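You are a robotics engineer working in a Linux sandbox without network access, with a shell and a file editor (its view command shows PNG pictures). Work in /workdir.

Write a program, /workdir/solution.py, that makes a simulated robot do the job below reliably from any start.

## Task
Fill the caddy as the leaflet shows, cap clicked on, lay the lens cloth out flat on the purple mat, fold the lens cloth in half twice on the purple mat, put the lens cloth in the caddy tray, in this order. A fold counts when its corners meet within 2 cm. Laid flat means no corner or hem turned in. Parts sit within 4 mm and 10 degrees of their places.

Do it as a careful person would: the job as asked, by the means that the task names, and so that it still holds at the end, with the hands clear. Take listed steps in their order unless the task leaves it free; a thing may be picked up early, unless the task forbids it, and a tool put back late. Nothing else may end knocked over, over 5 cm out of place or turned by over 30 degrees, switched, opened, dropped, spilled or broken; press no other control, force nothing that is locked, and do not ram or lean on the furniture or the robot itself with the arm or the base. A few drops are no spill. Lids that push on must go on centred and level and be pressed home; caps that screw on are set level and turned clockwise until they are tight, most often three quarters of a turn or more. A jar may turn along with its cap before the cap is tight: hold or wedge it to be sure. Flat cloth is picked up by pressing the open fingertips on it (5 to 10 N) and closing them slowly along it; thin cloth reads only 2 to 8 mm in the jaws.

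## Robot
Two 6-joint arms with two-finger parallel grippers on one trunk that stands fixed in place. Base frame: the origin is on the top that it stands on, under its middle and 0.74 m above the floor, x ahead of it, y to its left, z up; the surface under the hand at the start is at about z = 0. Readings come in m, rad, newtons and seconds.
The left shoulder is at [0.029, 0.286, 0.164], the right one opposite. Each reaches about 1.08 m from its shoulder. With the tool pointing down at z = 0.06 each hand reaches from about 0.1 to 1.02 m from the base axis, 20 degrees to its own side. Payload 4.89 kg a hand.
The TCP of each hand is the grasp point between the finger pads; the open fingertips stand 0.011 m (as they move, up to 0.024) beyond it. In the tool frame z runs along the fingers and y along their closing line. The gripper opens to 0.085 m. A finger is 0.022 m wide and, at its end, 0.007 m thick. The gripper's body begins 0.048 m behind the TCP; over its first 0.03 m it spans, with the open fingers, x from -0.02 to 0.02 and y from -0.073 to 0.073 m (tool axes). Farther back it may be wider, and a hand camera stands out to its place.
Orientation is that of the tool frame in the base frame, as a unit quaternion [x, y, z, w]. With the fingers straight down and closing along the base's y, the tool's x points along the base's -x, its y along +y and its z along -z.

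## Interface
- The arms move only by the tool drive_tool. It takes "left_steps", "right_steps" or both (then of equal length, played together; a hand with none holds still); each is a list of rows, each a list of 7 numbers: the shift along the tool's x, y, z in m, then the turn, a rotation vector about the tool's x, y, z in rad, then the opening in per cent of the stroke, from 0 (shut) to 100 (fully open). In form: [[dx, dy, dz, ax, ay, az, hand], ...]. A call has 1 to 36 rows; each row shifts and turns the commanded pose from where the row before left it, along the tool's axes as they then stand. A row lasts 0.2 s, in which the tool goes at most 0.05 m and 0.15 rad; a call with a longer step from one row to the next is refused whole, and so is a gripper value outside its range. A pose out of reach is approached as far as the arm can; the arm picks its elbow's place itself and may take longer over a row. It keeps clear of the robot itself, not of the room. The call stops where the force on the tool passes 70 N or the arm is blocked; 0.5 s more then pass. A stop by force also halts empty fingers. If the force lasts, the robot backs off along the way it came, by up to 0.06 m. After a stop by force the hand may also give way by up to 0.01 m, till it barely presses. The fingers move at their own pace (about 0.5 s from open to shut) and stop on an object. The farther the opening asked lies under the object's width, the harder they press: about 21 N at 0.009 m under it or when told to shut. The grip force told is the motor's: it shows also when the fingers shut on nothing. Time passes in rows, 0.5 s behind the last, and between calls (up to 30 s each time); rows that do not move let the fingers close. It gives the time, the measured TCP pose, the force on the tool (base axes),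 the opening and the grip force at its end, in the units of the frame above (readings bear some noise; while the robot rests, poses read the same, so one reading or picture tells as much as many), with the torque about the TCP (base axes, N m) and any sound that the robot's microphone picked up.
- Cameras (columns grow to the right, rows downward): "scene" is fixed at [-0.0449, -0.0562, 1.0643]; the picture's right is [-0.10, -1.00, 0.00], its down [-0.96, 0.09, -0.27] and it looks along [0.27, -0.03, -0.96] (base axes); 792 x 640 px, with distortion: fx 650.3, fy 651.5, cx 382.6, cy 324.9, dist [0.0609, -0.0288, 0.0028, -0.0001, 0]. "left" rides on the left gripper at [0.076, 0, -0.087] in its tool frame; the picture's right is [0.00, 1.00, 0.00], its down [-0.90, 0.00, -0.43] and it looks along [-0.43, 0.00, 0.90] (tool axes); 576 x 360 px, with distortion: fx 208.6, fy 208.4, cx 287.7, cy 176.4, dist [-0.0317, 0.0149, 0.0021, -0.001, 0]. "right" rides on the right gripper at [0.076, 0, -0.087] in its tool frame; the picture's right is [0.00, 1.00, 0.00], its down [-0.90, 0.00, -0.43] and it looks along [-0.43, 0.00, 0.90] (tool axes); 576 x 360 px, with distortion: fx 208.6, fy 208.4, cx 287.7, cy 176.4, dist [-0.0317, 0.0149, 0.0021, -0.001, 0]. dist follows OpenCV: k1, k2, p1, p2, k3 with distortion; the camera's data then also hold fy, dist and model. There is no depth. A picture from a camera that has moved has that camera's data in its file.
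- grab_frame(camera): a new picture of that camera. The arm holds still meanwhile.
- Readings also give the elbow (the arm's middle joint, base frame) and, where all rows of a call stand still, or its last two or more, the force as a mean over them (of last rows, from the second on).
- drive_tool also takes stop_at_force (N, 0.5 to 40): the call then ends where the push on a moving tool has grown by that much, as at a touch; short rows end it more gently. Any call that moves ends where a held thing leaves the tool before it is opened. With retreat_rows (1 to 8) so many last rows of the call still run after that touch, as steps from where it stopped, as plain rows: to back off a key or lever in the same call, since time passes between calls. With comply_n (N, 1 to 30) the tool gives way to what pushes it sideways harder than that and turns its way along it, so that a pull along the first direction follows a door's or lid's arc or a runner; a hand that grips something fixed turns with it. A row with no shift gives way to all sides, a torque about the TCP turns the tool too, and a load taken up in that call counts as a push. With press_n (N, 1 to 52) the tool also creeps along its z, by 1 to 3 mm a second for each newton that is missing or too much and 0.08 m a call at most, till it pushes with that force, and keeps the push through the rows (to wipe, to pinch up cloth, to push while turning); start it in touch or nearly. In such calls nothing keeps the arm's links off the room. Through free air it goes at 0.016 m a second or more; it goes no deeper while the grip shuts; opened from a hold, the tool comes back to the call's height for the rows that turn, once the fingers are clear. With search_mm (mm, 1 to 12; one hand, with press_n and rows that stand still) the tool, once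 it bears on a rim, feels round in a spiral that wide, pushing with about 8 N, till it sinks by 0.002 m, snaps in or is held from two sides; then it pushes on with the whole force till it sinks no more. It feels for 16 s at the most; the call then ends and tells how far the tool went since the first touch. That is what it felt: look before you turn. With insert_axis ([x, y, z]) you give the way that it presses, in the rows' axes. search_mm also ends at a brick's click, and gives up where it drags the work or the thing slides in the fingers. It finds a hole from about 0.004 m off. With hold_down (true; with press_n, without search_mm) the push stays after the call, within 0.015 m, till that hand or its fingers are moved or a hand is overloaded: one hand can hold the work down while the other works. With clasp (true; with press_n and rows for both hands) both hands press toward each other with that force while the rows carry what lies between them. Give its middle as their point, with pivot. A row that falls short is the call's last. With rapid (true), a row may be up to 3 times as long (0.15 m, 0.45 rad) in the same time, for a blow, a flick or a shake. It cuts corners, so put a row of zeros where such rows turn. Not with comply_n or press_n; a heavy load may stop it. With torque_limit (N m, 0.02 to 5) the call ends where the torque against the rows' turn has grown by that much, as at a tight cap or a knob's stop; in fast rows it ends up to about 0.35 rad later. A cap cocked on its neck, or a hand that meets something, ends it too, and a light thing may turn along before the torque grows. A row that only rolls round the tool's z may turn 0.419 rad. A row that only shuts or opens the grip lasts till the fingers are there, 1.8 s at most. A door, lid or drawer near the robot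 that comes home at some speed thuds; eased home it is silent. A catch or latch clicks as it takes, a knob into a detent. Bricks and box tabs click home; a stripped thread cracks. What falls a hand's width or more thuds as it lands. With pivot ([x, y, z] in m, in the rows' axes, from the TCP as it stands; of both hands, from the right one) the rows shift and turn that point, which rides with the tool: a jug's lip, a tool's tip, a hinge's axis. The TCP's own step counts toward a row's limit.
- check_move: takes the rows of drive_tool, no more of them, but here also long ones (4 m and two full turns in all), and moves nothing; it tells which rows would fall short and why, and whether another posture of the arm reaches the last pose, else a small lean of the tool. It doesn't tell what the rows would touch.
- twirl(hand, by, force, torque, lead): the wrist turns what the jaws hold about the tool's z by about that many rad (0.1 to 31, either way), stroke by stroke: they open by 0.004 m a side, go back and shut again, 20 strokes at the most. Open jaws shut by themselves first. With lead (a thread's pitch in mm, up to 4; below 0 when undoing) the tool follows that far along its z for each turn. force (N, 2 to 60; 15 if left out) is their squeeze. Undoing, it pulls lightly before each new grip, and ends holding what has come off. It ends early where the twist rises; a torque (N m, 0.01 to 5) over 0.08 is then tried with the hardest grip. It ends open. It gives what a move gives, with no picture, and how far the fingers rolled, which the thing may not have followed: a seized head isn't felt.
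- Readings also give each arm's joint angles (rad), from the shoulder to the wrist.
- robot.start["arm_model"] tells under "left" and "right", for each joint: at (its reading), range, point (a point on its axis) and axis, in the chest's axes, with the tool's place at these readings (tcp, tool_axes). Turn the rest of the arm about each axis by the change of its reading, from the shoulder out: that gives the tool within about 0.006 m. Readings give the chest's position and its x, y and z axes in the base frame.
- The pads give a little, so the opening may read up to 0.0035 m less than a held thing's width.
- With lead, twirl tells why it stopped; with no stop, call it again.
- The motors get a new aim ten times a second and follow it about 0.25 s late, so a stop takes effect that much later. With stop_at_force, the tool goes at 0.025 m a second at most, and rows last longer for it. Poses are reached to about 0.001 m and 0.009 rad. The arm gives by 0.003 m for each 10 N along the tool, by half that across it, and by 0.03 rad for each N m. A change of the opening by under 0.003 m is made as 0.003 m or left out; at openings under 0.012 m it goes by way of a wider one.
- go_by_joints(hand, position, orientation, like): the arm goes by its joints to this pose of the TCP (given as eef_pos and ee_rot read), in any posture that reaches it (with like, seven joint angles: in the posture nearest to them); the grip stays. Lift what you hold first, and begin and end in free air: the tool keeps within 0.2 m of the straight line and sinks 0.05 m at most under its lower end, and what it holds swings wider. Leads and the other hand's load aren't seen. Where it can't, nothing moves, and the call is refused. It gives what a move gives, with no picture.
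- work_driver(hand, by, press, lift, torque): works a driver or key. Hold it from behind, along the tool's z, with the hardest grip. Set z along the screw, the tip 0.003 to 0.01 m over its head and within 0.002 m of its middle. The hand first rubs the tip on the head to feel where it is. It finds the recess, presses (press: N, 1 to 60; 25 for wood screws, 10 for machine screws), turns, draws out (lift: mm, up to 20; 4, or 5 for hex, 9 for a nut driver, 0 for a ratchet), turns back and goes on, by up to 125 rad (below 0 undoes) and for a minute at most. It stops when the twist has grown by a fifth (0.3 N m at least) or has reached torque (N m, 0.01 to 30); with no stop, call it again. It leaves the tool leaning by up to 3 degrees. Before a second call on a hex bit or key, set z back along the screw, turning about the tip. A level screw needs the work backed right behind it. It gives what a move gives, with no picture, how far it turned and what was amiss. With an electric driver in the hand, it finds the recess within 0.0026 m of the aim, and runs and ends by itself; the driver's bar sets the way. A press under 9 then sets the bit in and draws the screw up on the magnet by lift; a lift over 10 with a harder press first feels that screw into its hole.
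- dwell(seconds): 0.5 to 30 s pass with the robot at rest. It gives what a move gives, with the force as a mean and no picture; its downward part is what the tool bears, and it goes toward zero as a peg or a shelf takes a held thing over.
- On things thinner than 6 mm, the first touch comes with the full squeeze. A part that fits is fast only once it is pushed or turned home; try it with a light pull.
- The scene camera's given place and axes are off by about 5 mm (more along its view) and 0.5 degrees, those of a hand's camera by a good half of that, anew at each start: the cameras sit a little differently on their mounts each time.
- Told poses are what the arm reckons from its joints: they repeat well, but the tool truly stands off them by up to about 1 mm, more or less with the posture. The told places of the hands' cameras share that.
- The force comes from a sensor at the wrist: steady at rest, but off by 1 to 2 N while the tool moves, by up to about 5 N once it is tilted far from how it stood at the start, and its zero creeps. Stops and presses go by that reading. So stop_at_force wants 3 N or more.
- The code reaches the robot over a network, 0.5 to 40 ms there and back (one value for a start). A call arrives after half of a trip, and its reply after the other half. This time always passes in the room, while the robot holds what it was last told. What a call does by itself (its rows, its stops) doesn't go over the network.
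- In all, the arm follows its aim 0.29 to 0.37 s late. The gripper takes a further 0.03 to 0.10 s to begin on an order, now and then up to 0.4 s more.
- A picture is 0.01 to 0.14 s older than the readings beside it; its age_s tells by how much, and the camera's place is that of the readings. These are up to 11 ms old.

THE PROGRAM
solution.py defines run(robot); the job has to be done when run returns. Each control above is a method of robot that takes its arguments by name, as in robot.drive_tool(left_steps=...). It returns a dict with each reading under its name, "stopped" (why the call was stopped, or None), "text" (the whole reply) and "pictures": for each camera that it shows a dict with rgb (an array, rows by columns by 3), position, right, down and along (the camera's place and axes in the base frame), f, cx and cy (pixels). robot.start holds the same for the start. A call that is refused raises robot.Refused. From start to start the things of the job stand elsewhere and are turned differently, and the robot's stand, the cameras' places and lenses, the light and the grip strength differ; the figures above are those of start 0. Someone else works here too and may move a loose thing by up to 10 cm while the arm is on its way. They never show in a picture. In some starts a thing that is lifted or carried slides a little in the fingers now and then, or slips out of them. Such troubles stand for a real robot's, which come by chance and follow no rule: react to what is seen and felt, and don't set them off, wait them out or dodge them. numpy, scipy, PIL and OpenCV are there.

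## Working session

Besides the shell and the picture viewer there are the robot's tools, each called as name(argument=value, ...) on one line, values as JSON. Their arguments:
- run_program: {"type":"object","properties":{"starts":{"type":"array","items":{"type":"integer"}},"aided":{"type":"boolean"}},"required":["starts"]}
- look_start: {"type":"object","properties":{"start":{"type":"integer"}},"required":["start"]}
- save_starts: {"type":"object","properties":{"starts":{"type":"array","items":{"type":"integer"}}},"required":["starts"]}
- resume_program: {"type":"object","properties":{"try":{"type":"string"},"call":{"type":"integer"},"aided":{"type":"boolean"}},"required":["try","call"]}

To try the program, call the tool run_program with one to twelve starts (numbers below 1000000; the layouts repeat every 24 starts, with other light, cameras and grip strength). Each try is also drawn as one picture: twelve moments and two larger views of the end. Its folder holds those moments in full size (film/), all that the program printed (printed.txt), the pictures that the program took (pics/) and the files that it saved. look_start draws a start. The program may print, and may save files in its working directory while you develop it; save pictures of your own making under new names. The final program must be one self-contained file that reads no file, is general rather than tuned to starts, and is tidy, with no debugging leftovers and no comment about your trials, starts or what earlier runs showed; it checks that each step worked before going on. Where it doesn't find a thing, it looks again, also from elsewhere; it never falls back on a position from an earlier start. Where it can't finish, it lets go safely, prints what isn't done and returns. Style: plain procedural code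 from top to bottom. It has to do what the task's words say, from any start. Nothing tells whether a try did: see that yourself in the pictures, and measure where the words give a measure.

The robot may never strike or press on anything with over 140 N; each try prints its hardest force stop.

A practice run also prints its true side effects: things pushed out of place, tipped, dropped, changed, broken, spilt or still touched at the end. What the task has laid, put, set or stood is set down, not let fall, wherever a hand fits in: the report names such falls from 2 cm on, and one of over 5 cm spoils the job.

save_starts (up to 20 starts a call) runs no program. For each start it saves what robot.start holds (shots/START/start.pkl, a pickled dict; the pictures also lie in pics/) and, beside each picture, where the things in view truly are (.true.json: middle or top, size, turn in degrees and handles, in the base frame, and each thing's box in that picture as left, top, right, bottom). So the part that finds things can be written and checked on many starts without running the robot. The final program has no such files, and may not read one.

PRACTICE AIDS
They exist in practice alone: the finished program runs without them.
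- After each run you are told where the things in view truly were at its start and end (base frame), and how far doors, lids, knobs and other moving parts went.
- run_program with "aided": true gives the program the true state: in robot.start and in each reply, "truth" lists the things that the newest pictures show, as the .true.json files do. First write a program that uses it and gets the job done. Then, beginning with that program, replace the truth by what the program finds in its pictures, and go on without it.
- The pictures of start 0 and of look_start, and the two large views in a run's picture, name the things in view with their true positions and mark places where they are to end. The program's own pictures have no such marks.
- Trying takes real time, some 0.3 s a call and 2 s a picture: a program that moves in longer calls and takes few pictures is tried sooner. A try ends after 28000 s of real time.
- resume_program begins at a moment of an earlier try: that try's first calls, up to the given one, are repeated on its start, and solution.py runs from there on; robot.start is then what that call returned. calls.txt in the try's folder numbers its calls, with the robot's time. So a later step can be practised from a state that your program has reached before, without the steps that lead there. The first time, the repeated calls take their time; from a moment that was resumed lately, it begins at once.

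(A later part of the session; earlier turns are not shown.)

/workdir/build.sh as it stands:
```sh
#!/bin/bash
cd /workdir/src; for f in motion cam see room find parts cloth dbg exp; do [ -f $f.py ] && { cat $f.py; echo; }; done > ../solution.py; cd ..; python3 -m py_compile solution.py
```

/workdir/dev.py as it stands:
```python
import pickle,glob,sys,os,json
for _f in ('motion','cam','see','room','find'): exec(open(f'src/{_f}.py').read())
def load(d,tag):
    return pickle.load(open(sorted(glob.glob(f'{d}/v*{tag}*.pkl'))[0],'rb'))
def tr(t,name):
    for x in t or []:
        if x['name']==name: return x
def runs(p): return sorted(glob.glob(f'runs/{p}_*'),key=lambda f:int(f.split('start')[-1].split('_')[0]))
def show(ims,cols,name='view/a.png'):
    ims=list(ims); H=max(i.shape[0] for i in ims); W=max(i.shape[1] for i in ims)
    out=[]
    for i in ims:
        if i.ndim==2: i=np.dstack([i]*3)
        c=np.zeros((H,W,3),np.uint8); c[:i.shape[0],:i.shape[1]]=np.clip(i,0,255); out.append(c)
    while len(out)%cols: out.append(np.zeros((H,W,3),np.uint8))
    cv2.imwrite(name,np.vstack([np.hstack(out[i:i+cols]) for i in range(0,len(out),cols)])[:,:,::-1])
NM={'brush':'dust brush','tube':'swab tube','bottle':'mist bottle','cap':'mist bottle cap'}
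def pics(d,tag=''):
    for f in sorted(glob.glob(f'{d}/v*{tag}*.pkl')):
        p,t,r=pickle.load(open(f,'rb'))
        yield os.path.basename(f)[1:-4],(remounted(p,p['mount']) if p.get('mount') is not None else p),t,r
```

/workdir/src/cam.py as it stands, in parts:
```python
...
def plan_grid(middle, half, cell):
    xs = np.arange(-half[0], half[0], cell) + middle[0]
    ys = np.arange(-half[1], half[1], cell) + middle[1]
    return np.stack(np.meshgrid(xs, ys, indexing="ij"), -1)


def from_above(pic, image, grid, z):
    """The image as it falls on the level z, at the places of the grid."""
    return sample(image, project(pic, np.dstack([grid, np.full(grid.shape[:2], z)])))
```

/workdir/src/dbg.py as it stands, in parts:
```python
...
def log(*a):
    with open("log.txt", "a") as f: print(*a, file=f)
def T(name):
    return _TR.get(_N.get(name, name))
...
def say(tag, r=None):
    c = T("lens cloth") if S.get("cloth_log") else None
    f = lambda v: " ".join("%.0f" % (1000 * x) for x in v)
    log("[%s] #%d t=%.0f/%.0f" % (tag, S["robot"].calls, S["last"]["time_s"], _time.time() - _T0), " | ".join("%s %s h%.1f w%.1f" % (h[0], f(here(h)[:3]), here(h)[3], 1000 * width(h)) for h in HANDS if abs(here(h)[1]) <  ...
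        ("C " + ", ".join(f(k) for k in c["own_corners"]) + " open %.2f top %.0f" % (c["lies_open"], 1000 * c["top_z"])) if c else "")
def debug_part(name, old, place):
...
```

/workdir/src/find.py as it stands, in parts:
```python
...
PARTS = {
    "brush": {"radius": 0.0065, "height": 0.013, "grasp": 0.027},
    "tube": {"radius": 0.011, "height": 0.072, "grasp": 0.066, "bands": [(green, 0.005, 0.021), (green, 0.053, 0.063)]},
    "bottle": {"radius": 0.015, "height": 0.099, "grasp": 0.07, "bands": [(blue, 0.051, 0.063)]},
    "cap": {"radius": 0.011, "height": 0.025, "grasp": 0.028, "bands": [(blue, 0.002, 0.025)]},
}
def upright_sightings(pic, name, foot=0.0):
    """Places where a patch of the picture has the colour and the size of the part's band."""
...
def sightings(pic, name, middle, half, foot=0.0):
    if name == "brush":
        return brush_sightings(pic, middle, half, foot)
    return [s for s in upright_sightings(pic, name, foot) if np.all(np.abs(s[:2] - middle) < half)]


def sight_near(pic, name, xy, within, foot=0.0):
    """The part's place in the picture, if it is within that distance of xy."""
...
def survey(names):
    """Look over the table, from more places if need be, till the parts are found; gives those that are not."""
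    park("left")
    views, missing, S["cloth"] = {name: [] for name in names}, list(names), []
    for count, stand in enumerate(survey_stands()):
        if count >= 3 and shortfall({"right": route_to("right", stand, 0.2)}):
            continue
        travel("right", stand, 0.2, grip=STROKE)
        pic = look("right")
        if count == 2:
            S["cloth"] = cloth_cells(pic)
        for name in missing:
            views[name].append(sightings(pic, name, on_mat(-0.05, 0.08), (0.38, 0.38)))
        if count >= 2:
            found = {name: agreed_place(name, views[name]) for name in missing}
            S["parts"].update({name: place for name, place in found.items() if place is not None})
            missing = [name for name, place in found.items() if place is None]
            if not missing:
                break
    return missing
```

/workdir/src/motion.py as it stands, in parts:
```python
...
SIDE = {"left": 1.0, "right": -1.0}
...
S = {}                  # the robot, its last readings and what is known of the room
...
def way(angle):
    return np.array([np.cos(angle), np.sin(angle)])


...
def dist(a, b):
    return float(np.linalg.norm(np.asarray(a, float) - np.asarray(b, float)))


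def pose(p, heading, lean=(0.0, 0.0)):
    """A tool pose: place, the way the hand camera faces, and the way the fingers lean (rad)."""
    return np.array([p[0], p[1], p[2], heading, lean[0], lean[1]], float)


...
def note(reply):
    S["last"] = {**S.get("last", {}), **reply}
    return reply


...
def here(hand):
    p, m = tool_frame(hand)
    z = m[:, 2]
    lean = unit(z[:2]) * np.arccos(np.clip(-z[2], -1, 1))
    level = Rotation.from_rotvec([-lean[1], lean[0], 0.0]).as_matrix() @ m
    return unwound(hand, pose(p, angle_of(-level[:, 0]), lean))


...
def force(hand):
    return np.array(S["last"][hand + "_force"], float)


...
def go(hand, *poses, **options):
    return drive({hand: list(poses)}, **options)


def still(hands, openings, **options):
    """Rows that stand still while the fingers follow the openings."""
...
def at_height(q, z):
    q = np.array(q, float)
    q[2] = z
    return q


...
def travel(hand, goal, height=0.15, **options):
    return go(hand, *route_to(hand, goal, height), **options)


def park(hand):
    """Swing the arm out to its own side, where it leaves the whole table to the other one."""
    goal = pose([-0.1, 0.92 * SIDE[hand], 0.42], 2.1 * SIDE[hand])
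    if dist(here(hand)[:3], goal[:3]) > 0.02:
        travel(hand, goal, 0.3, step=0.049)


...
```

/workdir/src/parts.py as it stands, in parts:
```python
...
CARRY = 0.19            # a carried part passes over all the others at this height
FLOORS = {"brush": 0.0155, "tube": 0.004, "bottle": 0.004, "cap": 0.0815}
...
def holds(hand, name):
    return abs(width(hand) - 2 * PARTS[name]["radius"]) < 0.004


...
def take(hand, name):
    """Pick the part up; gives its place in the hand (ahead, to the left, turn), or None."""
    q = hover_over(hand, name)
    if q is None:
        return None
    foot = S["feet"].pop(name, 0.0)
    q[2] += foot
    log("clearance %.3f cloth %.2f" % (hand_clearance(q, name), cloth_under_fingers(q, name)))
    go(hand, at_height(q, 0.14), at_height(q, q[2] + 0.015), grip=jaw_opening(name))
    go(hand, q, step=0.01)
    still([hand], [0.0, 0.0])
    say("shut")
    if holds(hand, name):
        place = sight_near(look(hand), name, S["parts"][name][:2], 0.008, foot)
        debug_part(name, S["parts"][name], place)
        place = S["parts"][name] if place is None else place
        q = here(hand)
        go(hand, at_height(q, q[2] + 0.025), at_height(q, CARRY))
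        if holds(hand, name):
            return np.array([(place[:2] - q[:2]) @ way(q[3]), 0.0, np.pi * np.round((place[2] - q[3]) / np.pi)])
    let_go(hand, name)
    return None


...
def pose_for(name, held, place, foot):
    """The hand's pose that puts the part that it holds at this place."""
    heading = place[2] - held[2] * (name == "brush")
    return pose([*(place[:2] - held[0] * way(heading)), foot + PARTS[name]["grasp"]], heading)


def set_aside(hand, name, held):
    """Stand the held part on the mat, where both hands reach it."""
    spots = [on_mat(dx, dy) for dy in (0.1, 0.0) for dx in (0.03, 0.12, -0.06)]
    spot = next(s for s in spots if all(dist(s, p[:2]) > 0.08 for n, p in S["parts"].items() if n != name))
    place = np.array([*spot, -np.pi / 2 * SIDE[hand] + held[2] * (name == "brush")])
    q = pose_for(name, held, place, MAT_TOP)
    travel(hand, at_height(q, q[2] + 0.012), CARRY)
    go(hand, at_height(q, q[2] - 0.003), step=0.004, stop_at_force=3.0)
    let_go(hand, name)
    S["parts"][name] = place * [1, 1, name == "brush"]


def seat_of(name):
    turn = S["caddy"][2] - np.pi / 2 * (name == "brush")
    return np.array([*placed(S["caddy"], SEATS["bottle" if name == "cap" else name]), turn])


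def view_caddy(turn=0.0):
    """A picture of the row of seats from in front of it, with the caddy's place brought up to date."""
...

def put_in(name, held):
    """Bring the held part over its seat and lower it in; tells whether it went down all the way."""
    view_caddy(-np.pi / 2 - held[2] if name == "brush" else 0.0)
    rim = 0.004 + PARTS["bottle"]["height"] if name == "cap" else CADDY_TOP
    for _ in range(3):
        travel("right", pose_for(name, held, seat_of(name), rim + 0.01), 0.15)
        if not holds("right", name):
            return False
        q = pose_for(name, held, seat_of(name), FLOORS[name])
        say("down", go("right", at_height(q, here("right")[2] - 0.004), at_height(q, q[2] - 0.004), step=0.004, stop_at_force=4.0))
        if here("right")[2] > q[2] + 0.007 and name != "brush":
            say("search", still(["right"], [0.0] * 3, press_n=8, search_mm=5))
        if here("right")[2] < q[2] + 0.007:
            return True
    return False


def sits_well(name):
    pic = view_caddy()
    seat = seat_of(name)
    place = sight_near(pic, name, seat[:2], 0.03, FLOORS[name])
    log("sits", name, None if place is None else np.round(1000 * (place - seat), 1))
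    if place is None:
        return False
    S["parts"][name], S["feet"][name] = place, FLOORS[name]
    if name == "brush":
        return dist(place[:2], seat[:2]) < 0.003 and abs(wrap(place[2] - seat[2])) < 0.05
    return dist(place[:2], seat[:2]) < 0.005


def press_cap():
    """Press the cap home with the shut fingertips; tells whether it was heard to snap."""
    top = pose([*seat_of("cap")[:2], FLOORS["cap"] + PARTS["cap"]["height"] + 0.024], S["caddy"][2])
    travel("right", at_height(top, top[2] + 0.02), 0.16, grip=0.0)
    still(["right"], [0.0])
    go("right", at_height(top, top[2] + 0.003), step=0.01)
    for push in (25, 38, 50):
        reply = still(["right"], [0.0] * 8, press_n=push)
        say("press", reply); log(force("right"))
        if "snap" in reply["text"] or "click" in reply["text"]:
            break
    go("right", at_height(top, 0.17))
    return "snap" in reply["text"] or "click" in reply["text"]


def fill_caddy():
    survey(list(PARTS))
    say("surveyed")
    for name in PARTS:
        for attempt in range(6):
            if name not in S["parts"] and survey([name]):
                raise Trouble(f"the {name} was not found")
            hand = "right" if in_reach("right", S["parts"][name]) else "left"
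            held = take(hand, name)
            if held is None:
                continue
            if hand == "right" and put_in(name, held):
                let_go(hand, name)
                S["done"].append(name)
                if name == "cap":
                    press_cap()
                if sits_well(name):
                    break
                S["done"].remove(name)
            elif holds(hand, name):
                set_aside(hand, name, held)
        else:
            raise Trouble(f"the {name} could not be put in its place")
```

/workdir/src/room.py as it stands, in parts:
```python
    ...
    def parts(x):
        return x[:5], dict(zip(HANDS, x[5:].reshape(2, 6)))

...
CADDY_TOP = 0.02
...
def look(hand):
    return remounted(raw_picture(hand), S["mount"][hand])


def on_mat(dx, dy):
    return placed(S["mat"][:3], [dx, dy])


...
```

run_program(starts=[2,14,16,28,1,15], aided=true)

```text
start 2: the program ran to its end; ended at 363 s after 306 calls; force stops 0; side effects: none; picture: runs/014_start2/film.png
truly, at the start (base frame, m): dust brush middle [0.478, 0.125, 0.007], turned -103.0 degrees; swab tube middle [0.363, 0.123, 0.036], turned -16.0 degrees; mist bottle middle [0.304, 0.132, 0.05], turned -145.0 degrees; lens cloth middle [0.107, 0.122, 0.018], its own corners [[0.199, 0.079, 0.02], [0.19, 0.163, 0.011], [0.039, 0.117, 0.001], [0.062, 0.02, 0.001]], 25% lying open; purple mat top [0.38, -0.09, 0.002], turned -90.0 degrees; caddy tray top [0.322, -0.382, 0.004], turned -90.0 degrees; leaflet middle [0.647, -0.423, 0.133], turned -89.0 degrees; cleaning caddy middle [0.35, -0.382, 0.01], turned -90.0 degrees; thumb nut middle [0.485, 0.39, 0.009], turned -90.0 degrees; top pad middle [0.42, 0.365, 0.006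], turned -90.0 degrees; thumb nut middle [0.485, 0.442, 0.009], turned -90.0 degrees
truly, at the end (base frame, m): dust brush middle [0.441, -0.382, 0.022], turned -89.0 degrees; swab tube middle [0.443, -0.456, 0.04], turned -29.0 degrees; mist bottle middle [0.442, -0.306, 0.054], turned 156.0 degrees; mist bottle cap middle [0.121, 0.098, 0.013], turned -102.0 degrees; lens cloth middle [0.107, 0.122, 0.018], its own corners [[0.199, 0.079, 0.02], [0.19, 0.163, 0.011], [0.039, 0.117, 0.001], [0.062, 0.02, 0.001]], 25% lying open; purple mat top [0.38, -0.09, 0.002], turned -90.0 degrees; caddy tray top [0.321, -0.383, 0.004], turned -89.0 degrees; cleaning caddy middle [0.349, -0.383, 0.01], turned -89.0 degrees; leaflet middle [0.647, -0.423, 0.133], turned -89.0 degrees
TROUBLE the cap could not be put in its place

start 14: the program ran to its end; ended at 205 s after 116 calls; force stops 0; side effects: none; picture: runs/014_start14/film.png
truly, at the start (base frame, m): dust brush middle [0.596, 0.21, 0.007], turned -48.0 degrees; swab tube middle [0.493, 0.319, 0.036], turned -45.0 degrees; mist bottle middle [0.253, 0.234, 0.05], turned 33.0 degrees; mist bottle cap middle [0.133, 0.2, 0.013], turned -106.0 degrees; lens cloth middle [0.111, 0.238, 0.02], its own corners [[0.222, 0.218, 0.026], [0.196, 0.265, 0.008], [0.026, 0.241, 0.001], [0.078, 0.131, 0.001]], 27% lying open; purple mat top [0.38, 0.01, 0.002], turned -90.0 degrees; caddy tray top [0.322, -0.282, 0.004], turned -90.0 degrees; thumb nut middle [0.485, 0.49, 0.009], turned -90.0 degrees; top pad middle [0.42, 0.465, 0.006], turned -90.0 degrees; thumb nut middle [0.485, 0.542, 0.009], turned -90.0 degrees; cleaning caddy middle [0.35, -0.282, 0.01], turned -90.0 degrees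; thumb nut middle [0.485, 0.594, 0.009], turned -90.0 degrees; leaflet middle [0.65, -0.339, 0.133], turned -90.0 degrees; leaflet middle [0.637, 0.68, 0.133], turned -90.0 degrees; new screen middle [0.42, 0.608, 0.01], turned -90.0 degrees; pressure plate middle [0.295, 0.48, 0.02], turned -90.0 degrees
truly, at the end (base frame, m): dust brush middle [0.445, -0.283, 0.022], turned -90.0 degrees; swab tube middle [0.445, -0.357, 0.04], turned -102.0 degrees; mist bottle middle [0.445, -0.207, 0.054], turned -27.0 degrees; mist bottle cap middle [0.445, -0.207, 0.094], turned -147.0 degrees; lens cloth middle [0.109, 0.236, 0.016], its own corners [[0.219, 0.198, 0.019], [0.197, 0.267, 0.009], [0.035, 0.234, 0.001], [0.08, 0.127, 0.001]], 28% lying open; purple mat top [0.38, 0.01, 0.002], turned -90.0 degrees; caddy tray top [0.322, -0.282, 0.004], turned -90.0 degrees; cleaning caddy middle [0.35, -0.282, 0.01], turned -90.0 degrees; leaflet middle [0.65, -0.339, 0.133], turned -90.0 degrees

start 16: the program ran to its end; ended at 255 s after 122 calls; force stops 0; side effects: none; picture: runs/014_start16/film.png
truly, at the start (base frame, m): dust brush middle [0.409, 0.291, 0.007], turned -4.0 degrees; swab tube middle [0.472, 0.243, 0.036], turned 44.0 degrees; mist bottle middle [0.335, 0.18, 0.05], turned 167.0 degrees; mist bottle cap middle [0.126, 0.192, 0.013], turned -154.0 degrees; lens cloth middle [0.043, 0.241, 0.018], its own corners [[0.129, 0.206, 0.012], [0.101, 0.288, 0.023], [-0.024, 0.231, 0.001], [0.026, 0.135, 0.001]], 24% lying open; purple mat top [0.33, -0.04, 0.002], turned -90.0 degrees; caddy tray top [0.272, -0.332, 0.004], turned -90.0 degrees; leaflet middle [0.599, -0.386, 0.133], turned -90.0 degrees; thumb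 nut middle [0.435, 0.44, 0.009], turned -90.0 degrees; thumb nut middle [0.435, 0.492, 0.009], turned -90.0 degrees; top pad middle [0.37, 0.415, 0.006], turned -90.0 degrees; leaflet middle [0.587, 0.63, 0.133], turned -90.0 degrees; thumb nut middle [0.435, 0.544, 0.009], turned -90.0 degrees; cleaning caddy middle [0.3, -0.332, 0.01], turned -90.0 degrees; thumb nut middle [0.435, 0.596, 0.009], turned -90.0 degrees; new screen middle [0.37, 0.558, 0.01], turned -90.0 degrees
truly, at the end (base frame, m): dust brush middle [0.392, -0.335, 0.022], turned -90.0 degrees; swab tube middle [0.393, -0.41, 0.04], turned -2.0 degrees; mist bottle middle [0.394, -0.261, 0.054], turned 124.0 degrees; mist bottle cap middle [0.394, -0.261, 0.094], turned 162.0 degrees; lens cloth middle [0.043, 0.241, 0.018], its own corners [[0.129, 0.206, 0.012], [0.101, 0.288, 0.023], [-0.024, 0.231, 0.001], [0.026, 0.135, 0.001]], 24% lying open; purple mat top [0.33, -0.04, 0.002], turned -90.0 degrees; caddy tray top [0.272, -0.335, 0.004], turned -90.0 degrees; cleaning caddy middle [0.3, -0.335, 0.01], turned -90.0 degrees; leaflet middle [0.599, -0.386, 0.133], turned -90.0 degrees

start 28: the program ran to its end; ended at 127 s after 106 calls; force stops 0; side effects: none; picture: runs/014_start28/film.png
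truly, at the start (base frame, m): dust brush middle [0.309, 0.276, 0.007], turned -20.0 degrees; swab tube middle [0.421, 0.169, 0.036], turned 30.0 degrees; mist bottle middle [0.323, 0.207, 0.05], turned 117.0 degrees; lens cloth middle [0.071, 0.216, 0.016], its own corners [[0.171, 0.173, 0.001], [0.157, 0.248, 0.02], [0.004, 0.217, 0.001], [0.045, 0.117, 0.001]], 27% lying open; leaflet middle [0.586, -0.383, 0.133], turned -92.0 degrees; cleaning caddy middle [0.3, -0.332, 0.01], turned -90.0 degrees; thumb nut middle [0.435, 0.44, 0.009], turned -90.0 degrees; top pad middle [0.37, 0.415, 0.006], turned -90.0 degrees; thumb nut middle [0.435, 0.492, 0.009], turned -90.0 degrees
truly, at the end (base frame, m): dust brush middle [0.394, -0.334, 0.022], turned -90.0 degrees; swab tube middle [0.394, -0.406, 0.04], turned -15.0 degrees; mist bottle middle [0.394, -0.256, 0.054], turned 57.0 degrees; mist bottle cap middle [0.394, -0.256, 0.094], turned -26.0 degrees; lens cloth middle [0.071, 0.216, 0.016], its own corners [[0.171, 0.173, 0.001], [0.157, 0.248, 0.02], [0.004, 0.217, 0.001], [0.045, 0.117, 0.001]], 27% lying open; leaflet middle [0.586, -0.383, 0.133], turned -92.0 degrees; cleaning caddy middle [0.3, -0.332, 0.01], turned -90.0 degrees

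start 1: the program ran to its end; ended at 41 s after 64 calls; force stops 2, the hardest at 70 N; side effects: none; picture: runs/014_start1/film.png
truly, at the start (base frame, m): swab tube middle [0.425, -0.146, 0.036], turned -127.0 degrees; mist bottle middle [0.413, -0.195, 0.05], turned -109.0 degrees; mist bottle cap middle [0.123, -0.07, 0.013], turned -139.0 degrees; lens cloth middle [-0.005, -0.188, 0.008], its own corners [[0.087, -0.215, 0.006], [0.074, -0.134, 0.013], [-0.066, -0.162, -0.098], [-0.012, -0.296, 0.001]], 24% lying open; purple mat top [0.38, -0.39, 0.002], turned -90.0 degrees; caddy tray top [0.322, -0.682, 0.004], turned -90.0 degrees; top pad middle [0.42, 0.065, 0.006], turned -90.0 degrees; thumb nut middle [0.485, 0.09, 0.009], turned -90.0 degrees; cleaning caddy middle [0.35, -0.682, 0.01], turned -90.0 degrees; thumb nut middle [0.485, 0.142, 0.009], turned -90.0 degrees; pressure plate middle [0.295, 0.08, 0.02], turned -90.0 degrees; leaflet middle [0.645, -0.75, 0.133], turned -90.0 degrees; thumb nut middle [0.485, 0.194, 0.009], turned -90.0 degrees; new screen middle [0.42, 0.208, 0.01], turned -90.0 degrees; thumb nut middle [0.485, 0.246, 0.009], turned -90.0 degrees; leaflet middle [0.637, 0.28, 0.133], turned -90.0 degrees
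truly, at the end (base frame, m): swab tube middle [0.425, -0.146, 0.036], turned -127.0 degrees; mist bottle middle [0.413, -0.195, 0.05], turned -109.0 degrees; mist bottle cap middle [0.123, -0.07, 0.013], turned -139.0 degrees; lens cloth middle [-0.005, -0.188, 0.008], its own corners [[0.087, -0.215, 0.006], [0.074, -0.134, 0.013], [-0.066, -0.162, -0.098], [-0.012, -0.296, 0.001]], 24% lying open; purple mat top [0.38, -0.39, 0.002], turned -90.0 degrees
TROUBLE the brush could not be put in its place

start 15: the program ran to its end; ended at 128 s after 97 calls; force stops 0; side effects: none; picture: runs/014_start15/film.png
truly, at the start (base frame, m): dust brush middle [0.338, 0.159, 0.007], turned 53.0 degrees; swab tube middle [0.27, 0.143, 0.036], turned -68.0 degrees; mist bottle middle [0.238, 0.249, 0.05], turned 18.0 degrees; mist bottle cap middle [0.534, 0.135, 0.013], turned -153.0 degrees; lens cloth middle [0.079, 0.145, 0.017], its own corners [[0.166, 0.117, 0.013], [0.152, 0.198, 0.012], [0.021, 0.116, 0.001], [0.094, 0.04, 0.001]], 26% lying open; purple mat top [0.38, -0.09, 0.002], turned -90.0 degrees; caddy tray top [0.322, -0.382, 0.004], turned -90.0 degrees; leaflet middle [0.64, -0.435, 0.133], turned -92.0 degrees; cleaning caddy middle [0.35, -0.382, 0.01], turned -90.0 degrees; thumb nut middle [0.485, 0.39, 0.009], turned -90.0 degrees; top pad middle [0.42, 0.365, 0.006], turned -90.0 degrees; thumb nut middle [0.485, 0.442, 0.009], turned -90.0 degrees; thumb nut middle [0.485, 0.494, 0.009], turned -90.0 degrees
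truly, at the end (base frame, m): dust brush middle [0.445, -0.385, 0.024], turned -90.0 degrees; swab tube middle [0.445, -0.456, 0.04], turned -128.0 degrees; mist bottle middle [0.446, -0.307, 0.054], turned -42.0 degrees; mist bottle cap middle [0.446, -0.307, 0.094], turned 162.0 degrees; lens cloth middle [0.079, 0.145, 0.017], its own corners [[0.166, 0.117, 0.013], [0.152, 0.198, 0.012], [0.021, 0.116, 0.001], [0.094, 0.04, 0.001]], 26% lying open; purple mat top [0.38, -0.09, 0.002], turned -90.0 degrees; caddy tray top [0.322, -0.382, 0.004], turned -90.0 degrees; leaflet middle [0.64, -0.435, 0.133], turned -92.0 degrees; cleaning caddy middle [0.35, -0.382, 0.01], turned -90.0 degrees
```

```bash
cd /workdir; for s in 14 15 16 28; do echo == $s; grep -v "^caddy\|^clear\|^\[shut\|^\[ \|check" runs/014_start$s/log.txt | cut -c1-110 | sed 's/stopped in row.*//; s/survey err.*close//' ; done | head -130
```

```text
== 14
[mat] #11 t=19/27 r 380 6 280 h1.6 w85.1  
[0.3799 0.0094 0.0042 0.3351 0.3592] [ 3.   0.2 -3.5 -2.9 -0.1 -3.4]
[surveyed] #17 t=24/37 r 259 109 250 h1.8 w85.1  
part brush  err along 1.2 across 0.3 yaw 359.8
part brush [0.59704902 0.20928699 5.44218314] None
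[down] #29 t=42/61 r 444 -274 44 h-1.6 w12.9 
sits brush [-1.5000e+00  6.0000e-01  6.2814e+03]
part tube  err along 0.2 across 1.0 
part tube  err along 0.3 across 1.2 
[down] #45 t=66/97 r 445 -357 69 h0.0 w22.4 
sits tube [-0.4 -0.7 -5.7]
part bottle  err along -0.1 across 0.9 
part bottle  err along 0.5 across 0.9 
[down] #61 t=86/130 r 443 -207 76 h0.0 w29.7 
sits bottle [-4.   1.4 -0.9]
part cap  err along -1.0 across 0.7 
part cap [0.13230097 0.19902264 0.        ] None
[down] #78 t=108/181 r 446 -206 131 h0.0 w22.4 
[search] #79 t=125/218 r 447 -202 132 h0.0 w22.4  
[down] #81 t=127/223 r 445 -206 131 h0.0 w22.4 
[search] #82 t=144/254 r 440 -204 132 h0.0 w22.4  
[down] #84 t=147/259 r 446 -207 131 h0.0 w22.4 
[search] #85 t=164/286 r 447 -202 132 h0.0 w22.4  
part cap  err along 1.4 across 0.4 
part cap  err along 1.2 across 0.6 
part cap  err along 2.2 across 0.9 
[down] #104 t=188/321 r 444 -207 117 h0.0 w22.4 
  #105 t=190 STOP 
[search] #105 t=190/325 r 445 -206 108 h0.0 w22.4 
[press] #111 t=198/336 r 446 -207 130 h-0.0 w0.0  
[-1.9 -0.7 24.6]
[press] #112 t=201/340 r 447 -206 130 h-0.0 w0.0  
[-3.7 -1.3 37.8]
[press] #113 t=203/344 r 447 -206 129 h0.0 w0.0  
[-4.8 -2.  50.2]
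sits cap [ 0.   1.9 -2.4]
[end] #116 t=205/349 r 480 -281 151 h0.0 w0.0  
== 15
[mat] #11 t=20/30 r 383 -92 279 h1.6 w85.2  
[surveyed] #26 t=32/48 r 165 118 200 h2.0 w85.2  
part brush  err along -1.0 across -0.8 yaw -0.1
part brush  err along -1.5 across -1.1 yaw -2.4
[down] #38 t=48/74 r 445 -390 47 h-1.6 w12.8 
sits brush [-1.4000e+00 -4.0000e-01  6.2821e+03]
part tube  err along -1.3 across 0.3 
part tube  err along -1.2 across 0.9 
[down] #54 t=71/109 r 444 -456 70 h-0.0 w22.8 
sits tube [-0.5  0.8 -0.1]
part bottle  err along -1.2 across 1.0 
part bottle  err along -1.1 across 0.4 
[down] #70 t=93/144 r 444 -308 74 h0.0 w29.6 
sits bottle [-1.5 -0.6  2.1]
part cap  err along 0.6 across -0.8 
part cap  err along -0.6 across -0.2 
  #86 t=113 STOP 
[down] #86 t=113/176 r 445 -307 111 h-0.0 w22.8 
[press] #92 t=121/187 r 446 -307 130 h-0.0 w0.0  
[-3.5  0.6 23.2]
[press] #93 t=124/191 r 447 -307 129 h-0.0 w0.0  
[-5.7  1.1 38.5]
[press] #94 t=126/195 r 447 -308 129 h-0.0 w0.0  
[-5.8  0.8 48.3]
sits cap [-0.5  1.1  4.5]
[end] #97 t=128/199 r 480 -383 151 h-0.0 w0.0  
== 16
[mat] #11 t=19/29 r 327 -43 280 h1.6 w85.3  
[surveyed] #23 t=29/47 r 111 263 200 h1.6 w85.3  
part brush  err along -0.1 across -1.7 yaw 360.2
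part brush [0.40872903 0.28932457 6.21705772] None
[down] #35 t=45/75 r 394 -325 44 h-1.6 w13.0 
sits brush [-1.2000e+00 -1.0000e+00  6.2854e+03]
part tube  err along -0.9 across -1.8 
part tube  err along -0.8 across -1.1 
[down] #51 t=68/109 r 394 -408 70 h-0.0 w22.7 
sits tube [-0.2 -0.5 -0.8]
part bottle  err along -0.9 across -2.2 
part bottle  err along -0.6 across -0.6 
[down] #67 t=86/138 r 395 -258 100 h0.0 w29.9 
[search] #68 t=104/166 r 388 -256 83 h0.0 w29.9  
[down] #70 t=107/172 r 395 -258 82 h0.0 w29.9 
[search] #71 t=124/203 r 392 -262 81 h-0.0 w29.5  
sits bottle [-3.6  0.3  3.6]
part cap  err along 0.2 across -1.1 
part cap  err along -1.8 across -1.5 
[down] #87 t=144/240 r 398 -262 121 h0.0 w22.7 
[search] #88 t=162/280 r 398 -257 121 h0.0 w22.7  
[down] #90 t=164/285 r 398 -262 120 h-0.0 w22.7 
[search] #91 t=182/314 r 393 -260 120 h-0.0 w22.7  
[down] #93 t=185/319 r 399 -262 121 h-0.0 w22.7 
[search] #94 t=202/356 r 398 -257 121 h-0.0 w22.7  
part cap  err along 1.0 across -2.3 
part cap  err along 1.5 across -2.4 
[down] #110 t=224/390 r 395 -263 118 h-0.0 w22.7 
[search] #111 t=241/420 r 394 -258 118 h-0.0 w22.7  
[down] #113 t=245/427 r 396 -262 108 h-0.0 w22.7 
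  #119 t=252 STOP None ['heard: snap']
[press] #119 t=252/435 r 397 -261 130 h0.0 w0.0  
[-2.3  0.  26.9]
sits cap [-1.3  0.2  3.7]
[end] #122 t=255/440 r 431 -337 150 h-0.0 w0.0  
== 28
[mat] #11 t=19/29 r 325 -39 279 h1.6 w85.3  
[surveyed] #26 t=31/48 r 155 195 201 h2.0 w85.3  
part brush  err along -0.8 across 0.9 yaw 359.7
part brush  err along -1.7 across 0.1 yaw 360.4
part brush  err along -0.9 across 0.5 yaw 360.4
part brush  err along -1.3 across 0.8 yaw 359.2
[down] #49 t=57/84 r 394 -323 44 h-1.6 w13.3 
sits brush [-2.0000e-01 -0.0000e+00  6.2871e+03]
part tube  err along -0.1 across 1.3 
part tube  err along -0.8 across 2.4 
[down] #65 t=78/116 r 394 -406 70 h-0.0 w22.8 
sits tube [-1.1  1.2 -3.4]
part bottle  err along 0.1 across 1.6 
part bottle  err along 0.1 across 2.5 
[down] #81 t=98/146 r 394 -256 74 h0.0 w29.9 
sits bottle [-3.   0.7 -1.4]
part cap  err along 1.5 across 1.5 
part cap  err along 0.5 across 1.8 
[down] #97 t=117/181 r 396 -256 111 h-0.0 w22.8 
  #103 t=125 STOP None ['heard: snap']
[press] #103 t=125/192 r 395 -256 130 h-0.0 w0.0  
[-2.7 -1.3 25.3]
sits cap [-0.9  1.4 -3.1]
[end] #106 t=127/196 r 430 -331 151 h-0.0 w0.0  
```

```bash
cd /workdir && tail -n +28 runs/014_start2/log.txt | cut -c1-200 | uniq -c | awk 'NR<16'; echo; cut -c1-230 runs/014_start1/log.txt | uniq | head -16; ls runs/014_start2/*.pkl | tail -30 | xargs -n1 basename | tr '\n' ' '
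```

```text
      1 sits bottle [ -1.5   1.1 -11.8]
      1 part cap survey err [ 328.1 -434.1] close err along -466.1 across -203.8 
      1 part cap [ 0.43815012 -0.29970632  0.        ] None
      1 part cap survey err [ 328.4 -433.6] close err along -466.5 across -204.3 
      1 part cap [ 0.4387717  -0.29995573  0.        ] None
      1 part cap survey err [ 328.5 -434.1] close err along -466.3 across -203.8 
      1 part cap [ 0.43823541 -0.2999668   0.        ] None
      1 part cap survey err [ 328.2 -433.6] close err along -468.1 across -200.5 
      1 part cap [ 0.43836022 -0.30019386  0.        ] None
      1 part cap survey err [ 328.1 -433.8] close err along -466.0 across -205.4 
      1 part cap [ 0.43859605 -0.30010828  0.        ] None
      1 part cap survey err [ 328.2 -433.8] close err along -466.3 across -205.6 
      1 part cap [ 0.43882285 -0.30037284  0.        ] None
      1 [end] #306 t=363/511 r 450 -318 140 h-1.0 w85.2  

  #1 t=6 STOP stopped in row 30 (left hand): the force on the tool passed its limit at 70 N (the readings are from after the stop); the commanded pose is now the measured one []
[mat] #11 t=20/30 l 145 833 399 h1.7 w85.1 | r 381 -394 280 h1.6 w85.1  
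[ 0.3797 -0.3908 -0.0005  0.3357  0.3593] [ 3.3  0.9 -1.8 -1.1 -1.8  5.3]
  #12 t=22 STOP stopped in row 3 (left hand): the force on the tool passed its limit at 70 N (the readings are from after the stop); the commanded pose is now the measured one []
  check: right hand would fall short: row 3 (row 3: joint 3 at its end (1 is at the shoulder); short by 0.031 m and 0.035 rad; no clear posture reaches the las
  check: right hand would fall short: row 3 (row 3: joint 3 at its end (1 is at the shoulder); short by 0.063 m and 0.035 rad; no clear posture reaches the las
  check: right hand would fall short: row 3 (row 3: joint 3 at its end (1 is at the shoulder); short by 0.026 m and 0.017 rad; no clear posture reaches the las
[surveyed] #27 t=34/50 l 116 838 403 h1.7 w85.1 | r 481 -91 250 h-1.6 w85.1  
  check: left hand would fall short: row 10, 11, 12, 13, 14 (row 10: the arm would meet the other arm; short by 0.038 m and 0.0 rad; another posture of the arm
  check: left hand would fall short: row 12 (row 12: the arm would meet the robot's body; short by 0.019 m and 0.0 rad; another posture of the arm reaches the 
  check: left hand would fall short: row 10, 11, 12, 13, 14 (row 10: the arm would meet the other arm; short by 0.038 m and 0.0 rad; another posture of the arm
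  check: left hand would fall short: row 6, 7, 8, 9, 10, 11, 12, 13, 14 (row 6: the arm would meet the other arm; short by 0.004 m and 0.017 rad; another postu
  check: left hand would fall short: row 12 (row 12: the arm would meet the robot's body; short by 0.019 m and 0.0 rad; another posture of the arm reaches the 
  check: left hand would fall short: row 10, 11, 12, 13, 14 (row 10: the arm would meet the other arm; short by 0.038 m and 0.0 rad; another posture of the arm
  check: left hand would fall short: row 12 (row 12: the arm would meet the robot's body; short by 0.019 m and 0.0 rad; another posture of the arm reaches the 
  check: left hand would fall short: row 10, 11, 12, 13, 14 (row 10: the arm would meet the other arm; short by 0.038 m and 0.0 rad; another posture of the arm
v077_right_survey.pkl v078_right_survey.pkl v079_right_hover_over.pkl v080_right_hover_over.pkl v081_right_survey.pkl v082_right_survey.pkl v083_right_survey.pkl v084_right_survey.pkl v085_right_survey.pkl v086_right_survey.pkl v087_right_survey.pkl v088_right_survey.pkl v089_right_survey.pkl v090_right_survey.pkl v091_right_survey.pkl v092_right_hover_over.pkl v093_right_hover_over.pkl v094_right_survey.pkl v095_right_survey.pkl v096_right_survey.pkl v097_right_survey.pkl v098_right_survey.pkl v099_right_survey.pkl v100_right_survey.pkl v101_right_survey.pkl v102_right_survey.pkl v103_right_survey.pkl v104_right_survey.pkl v105_right_hover_over.pkl v106_right_hover_over.pkl 
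```

```bash
cd /workdir
ls runs/014_start1/film | head -20; python3 - <<'EOF'
exec(open('/workdir/dev.py').read())
import glob
fs=sorted(glob.glob('runs/014_start1/film/*'))
ims=[cv2.imread(f)[:,:,::-1] for f in (fs[3],)]
ims.append(pickle.load(open('shots/25/start.pkl','rb'))['pictures']['scene']['rgb'])
ims+= [load('runs/014_start1','007')[0]['rgb']]
show([cv2.resize(i,None,fx=600/i.shape[1],fy=600/i.shape[1]) for i in ims],3)
EOF
```

```text
00_0s.png
01_6s.png
02_6s.png
03_12s.png
04_18s.png
05_18s.png
06_25s.png
07_25s.png
08_33s.png
09_40s.png
10_40s.png
11_41s.png
```

View /workdir/view/a.png

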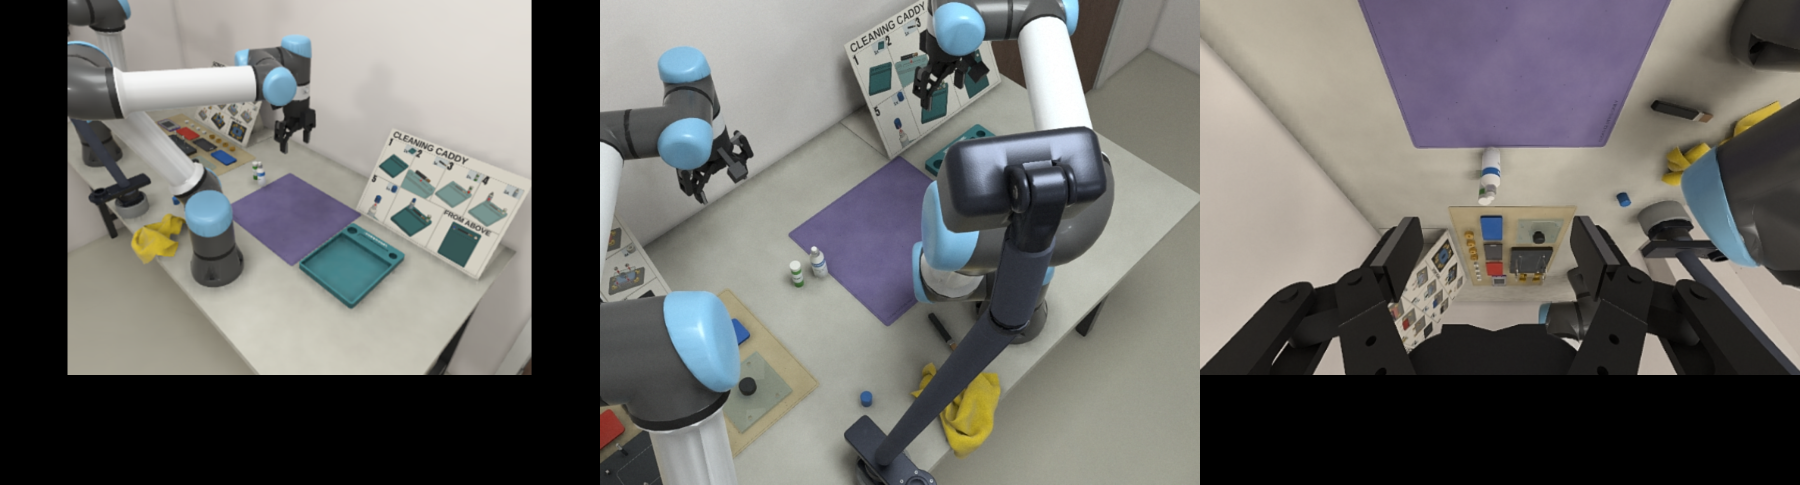

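```bash
cd /workdir && cat > /tmp/a.py <<'EOF'
exec(open('dev.py').read())
ims=[]
for s in (14,15,16,28,2):
  o=[]
  for tag,p,t,r in pics(f'runs/014_start{s}'):
    w=r['right_gripper_width']
    if 0.01<w<0.035:
        z=r['right_eef_pos'][2]; row=[]
        for n in NM:
            x=tr(t,NM[n])
            if x and dist(x['centre'][:2],r['right_eef_pos'][:2])<.03 and abs(x['centre'][2]-z)<.05 and abs(w-2*PARTS[n]['radius'])<.002:
                m=Rotation.from_quat(r['right_ee_rot']).as_matrix(); e=m.T@(np.array(x['centre'])-r['right_eef_pos'])*1000
                o.append('%s %s(%.0f %.0f %.0f t%s)'%(tag[:3]+tag[10:14],n,*e,x['tilt']))
        if s in(14,16) and len(ims)<16 and w>.02: ims.append(p['rgb'][110:290,200:380].repeat(1,0))
  print(s,' '.join(o))
ims=[cv2.resize(i,None,fx=1.3,fy=1.3) for i in ims]
show(ims,8)
EOF
python3 /tmp/a.py
```

```text
14 010take brush(-9 0 20 t0) 011view brush(-9 -0 20 t1) 014take tube(1 -0 30 t0) 015view tube(0 -0 29 t0) 018take bottle(-0 0 20 t0) 019view bottle(-0 0 21 t0) 022take cap(12 -0 16 t1) 023view cap(12 -0 16 t1) 026take cap(1 -0 13 t0) 027view cap(0 -0 14 t1)
15 013take brush(4 -0 20 t0) 014view brush(5 0 20 t0) 017take tube(-1 -0 30 t0) 018view tube(-0 -0 29 t0) 021take bottle(-1 0 20 t0) 022view bottle(-1 0 21 t0) 025take cap(-0 -0 16 t0) 026view cap(-0 -0 16 t0)
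16 012take brush(-10 0 20 t0) 013view brush(-10 -0 21 t0) 016take tube(-1 0 30 t0) 017view tube(-2 0 30 t0) 020take bottle(-1 1 20 t0) 021view bottle(-1 0 31 t0) 024take cap(1 1 16 t1) 025view cap(0 -0 16 t1) 027take cap(1 1 13 t1) 028view cap(2 0 13 t1)
28 015take brush(-11 -0 20 t0) 016view brush(-10 -0 20 t0) 019take tube(-0 -0 30 t0) 020view tube(-0 -0 30 t1) 023take bottle(0 -0 21 t0) 024view bottle(0 0 21 t1) 027take cap(3 1 15 t0) 028view cap(2 0 15 t1)
2 018take brush(9 -0 19 t0) 019view brush(9 -0 21 t0) 022take tube(-0 0 30 t0) 023view tube(-1 -0 30 t0) 026take bottle(1 0 21 t0) 027view bottle(1 -0 28 t0)
```

View /workdir/view/a.png

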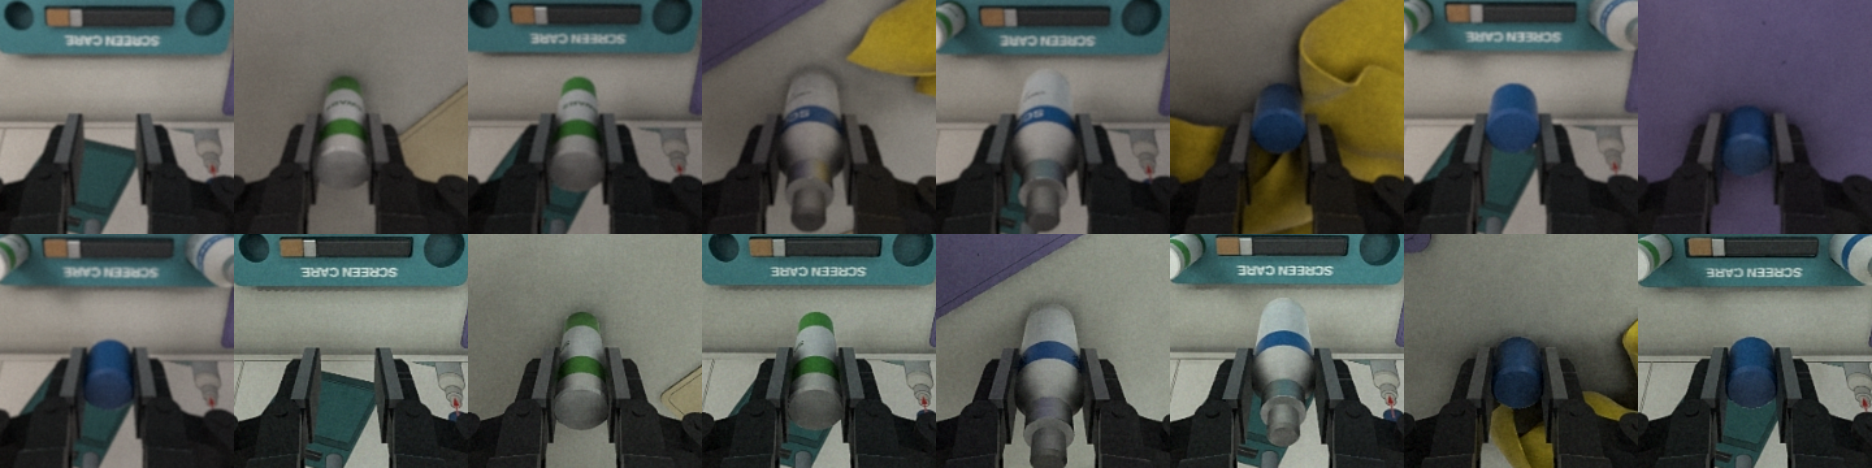

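```bash
cd /workdir && cat > /tmp/a.py <<'EOF'
exec(open('dev.py').read())
ims=[]
for tag,p,t,r in pics('runs/014_start2','survey'):
    if int(tag[:3])<18:
        g=plan_grid((.121,.098),(.1,.1),.0007)[::-1,::-1]; im=from_above(p,p['rgb'],g,.02).copy()
        f=[s for s in upright_sightings(p,'cap') if dist(s[:2],(.121,.098))<.03]
        cv2.putText(im,tag[:3]+str([np.round((s-[.121,.098,0])*[1000,1000,1],1).tolist() for s in f]),(2,14),0,.45,(255,0,0),1); ims.append(im)
show(ims,6)
EOF
python3 /tmp/a.py
```

```text
(no output)
```

View /workdir/view/a.png

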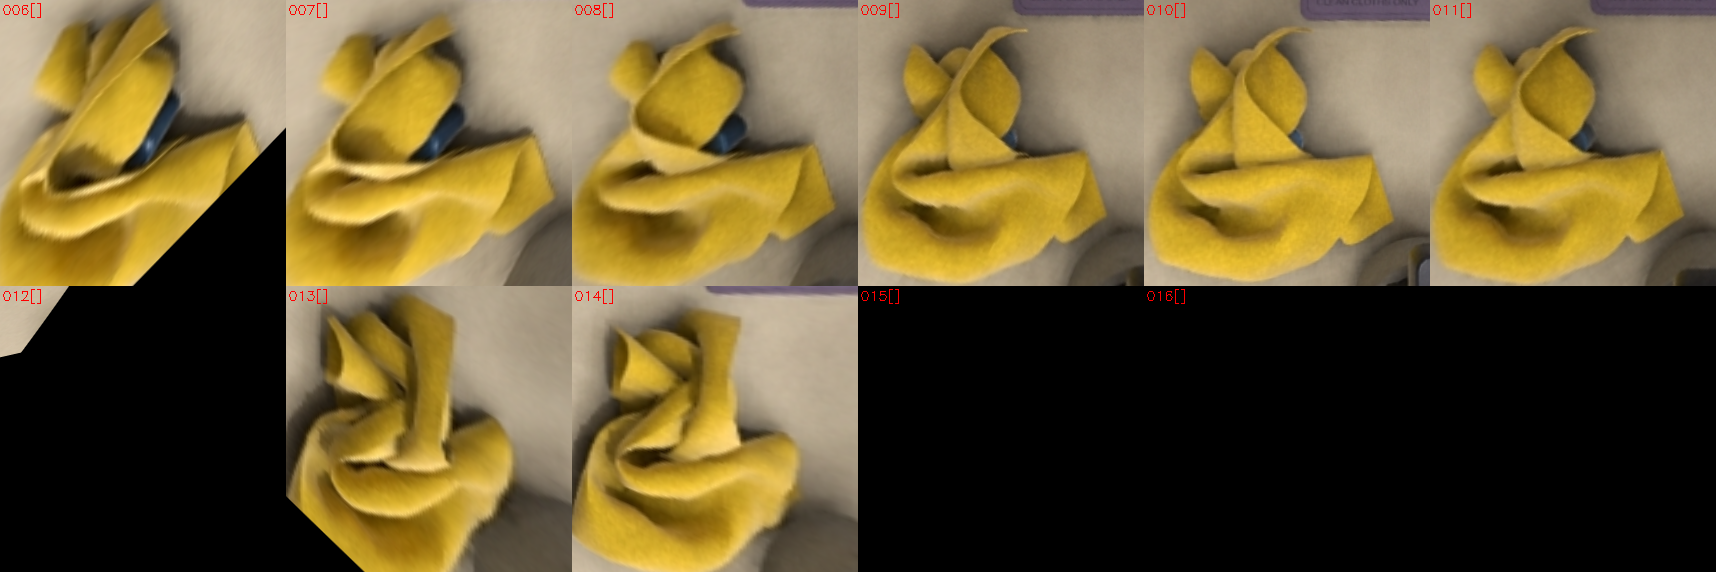

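```bash
cd /workdir && python3 - <<'EOF'
s=open('src/motion.py').read()
s=s.replace('''    S["last"] = {**S.get("last", {}), **reply}
''','''    S["last"] = {**S.get("last", {}), **reply}
    S["snapped"] = S.get("snapped", False) or "snap" in reply["text"].partition("heard:")[2]
''')
s=s.replace('''    goal = pose([-0.1, 0.92 * SIDE[hand], 0.42], 2.1 * SIDE[hand])
''','''    goal = pose([-0.1, 0.92 * SIDE[hand], 0.42], 2.1 * SIDE[hand])
    if "mat" not in S or SIDE[hand] * (goal[1] - S["mat"][1]) > 1.05:
        goal = pose([0.48, 0.45 * SIDE[hand], 0.42], 0.2 * SIDE[hand])
''')
s=s.replace('''where it leaves the whole table to the other one."""''','''as far as there is room, to leave the table to the other one."""''')
open('src/motion.py','w').write(s)

s=open('src/find.py').read()
s=s.replace('''            views[name].append(sightings(pic, name, on_mat(-0.05, 0.08), (0.38, 0.38)))
''','''            views[name].append([s for s in sightings(pic, name, on_mat(-0.05, 0.0), (0.38, 0.46))
                                if all(dist(s[:2], seat_of(done)[:2]) > 0.04 for done in S["done"])])
''')
open('src/find.py','w').write(s)

s=open('src/parts.py').read()
s=s.replace('''"""Pick the part up; gives its place in the hand (ahead, to the left, turn), or None."""''','''"""Pick the part up; gives how it sits in the hand (ahead, slid down, turn), or None."""''')
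s=s.replace('''        place = sight_near(look(hand), name, S["parts"][name][:2], 0.008, foot)
        debug_part(name, S["parts"][name], place)
        place = S["parts"][name] if place is None else place
''','''        place = None if name == "brush" else sight_near(look(hand), name, S["parts"][name][:2], 0.02, foot)
        place = S["parts"][name] if place is None else place
        debug_part(name, S["parts"][name], place)
''')
s=s.replace('''foot + PARTS[name]["grasp"]], heading)


def set_aside''','''foot + PARTS[name]["grasp"] + held[1]], heading)


def slide_in_hand(pic, hand, name, held):
    """How far an upright part has slid down in the fingers since it was taken."""
    q = here(hand)
    axis = q[:2] + held[0] * way(q[3])
    best, slide = 0.004, 0.0
    for drop in np.arange(0.0, 0.02, 0.002) if name != "brush" else []:
        place = sight_near(pic, name, axis, 0.015, q[2] - PARTS[name]["grasp"] - drop)
        if place is not None and dist(place[:2], axis) < best:
            best, slide = dist(place[:2], axis), drop
    return slide


def set_aside''')
s=s.replace('''    travel(hand, at_height(q, q[2] + 0.012), CARRY)
    go(hand, at_height(q, q[2] - 0.003)''','''    travel(hand, at_height(q, q[2] + 0.02), CARRY)
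    go(hand, at_height(q, q[2] - 0.003)''')
a=s.index('def put_in'); b=s.index('def sits_well')
s=s[:a]+'''def put_in(name, held):
    """Bring the held part over its seat and lower it in; tells whether it went down all the way."""
    pic = view_caddy(-np.pi / 2 - held[2] if name == "brush" else 0.0)
    held[1] = slide_in_hand(pic, "right", name, held)
    log("slide", held)
    rim = FLOORS["bottle"] + PARTS["bottle"]["height"] if name == "cap" else CADDY_TOP
    q = pose_for(name, held, seat_of(name), FLOORS[name])
    sunk = q[2] + {"brush": 0.003, "cap": 0.016}.get(name, 0.007)
    for _ in range(2):
        travel("right", pose_for(name, held, seat_of(name), rim + 0.014), 0.15)
        if not holds("right", name):
            return False
        say("down", go("right", at_height(q, q[2] - 0.004), step=0.004, stop_at_force=4.0))
        if name == "cap" and here("right")[2] < sunk:
            still(["right"], [0.0] * 4, press_n=14)
        elif here("right")[2] > sunk:
            touched = here("right")[2]
            say("search", still(["right"], [0.0] * 3, press_n=8, search_mm=4))
            if here("right")[2] < touched - 0.012:
                return True
        if here("right")[2] < sunk:
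            return True
    return False


'''+s[b:]
s=s.replace('''    for push in (25, 38, 50):
        reply = still(["right"], [0.0] * 8, press_n=push)
        say("press", reply); log(force("right"))
        if "snap" in reply["text"] or "click" in reply["text"]:
            break
    go("right", at_height(top, 0.17))
    return "snap" in reply["text"] or "click" in reply["text"]
''','''    for push in (25, 38, 50):
        say("press", still(["right"], [0.0] * 7, press_n=push))
        if S["snapped"]:
            break
    go("right", at_height(top, 0.17))
    return S["snapped"]
''')
s=s.replace('''    return dist(place[:2], seat[:2]) < 0.005''','''    return dist(place[:2], seat[:2]) < 0.007''')
s=s.replace('''np.round(1000 * (place - seat), 1))''','''np.round(1000 * (place - seat)[:2], 1))''')
s=s.replace('''            held = take(hand, name)
''','''            held = take(hand, name)
            S["snapped"] = False
''')
open('src/parts.py','w').write(s)
EOF
./build.sh
```

```text
(no output)
```

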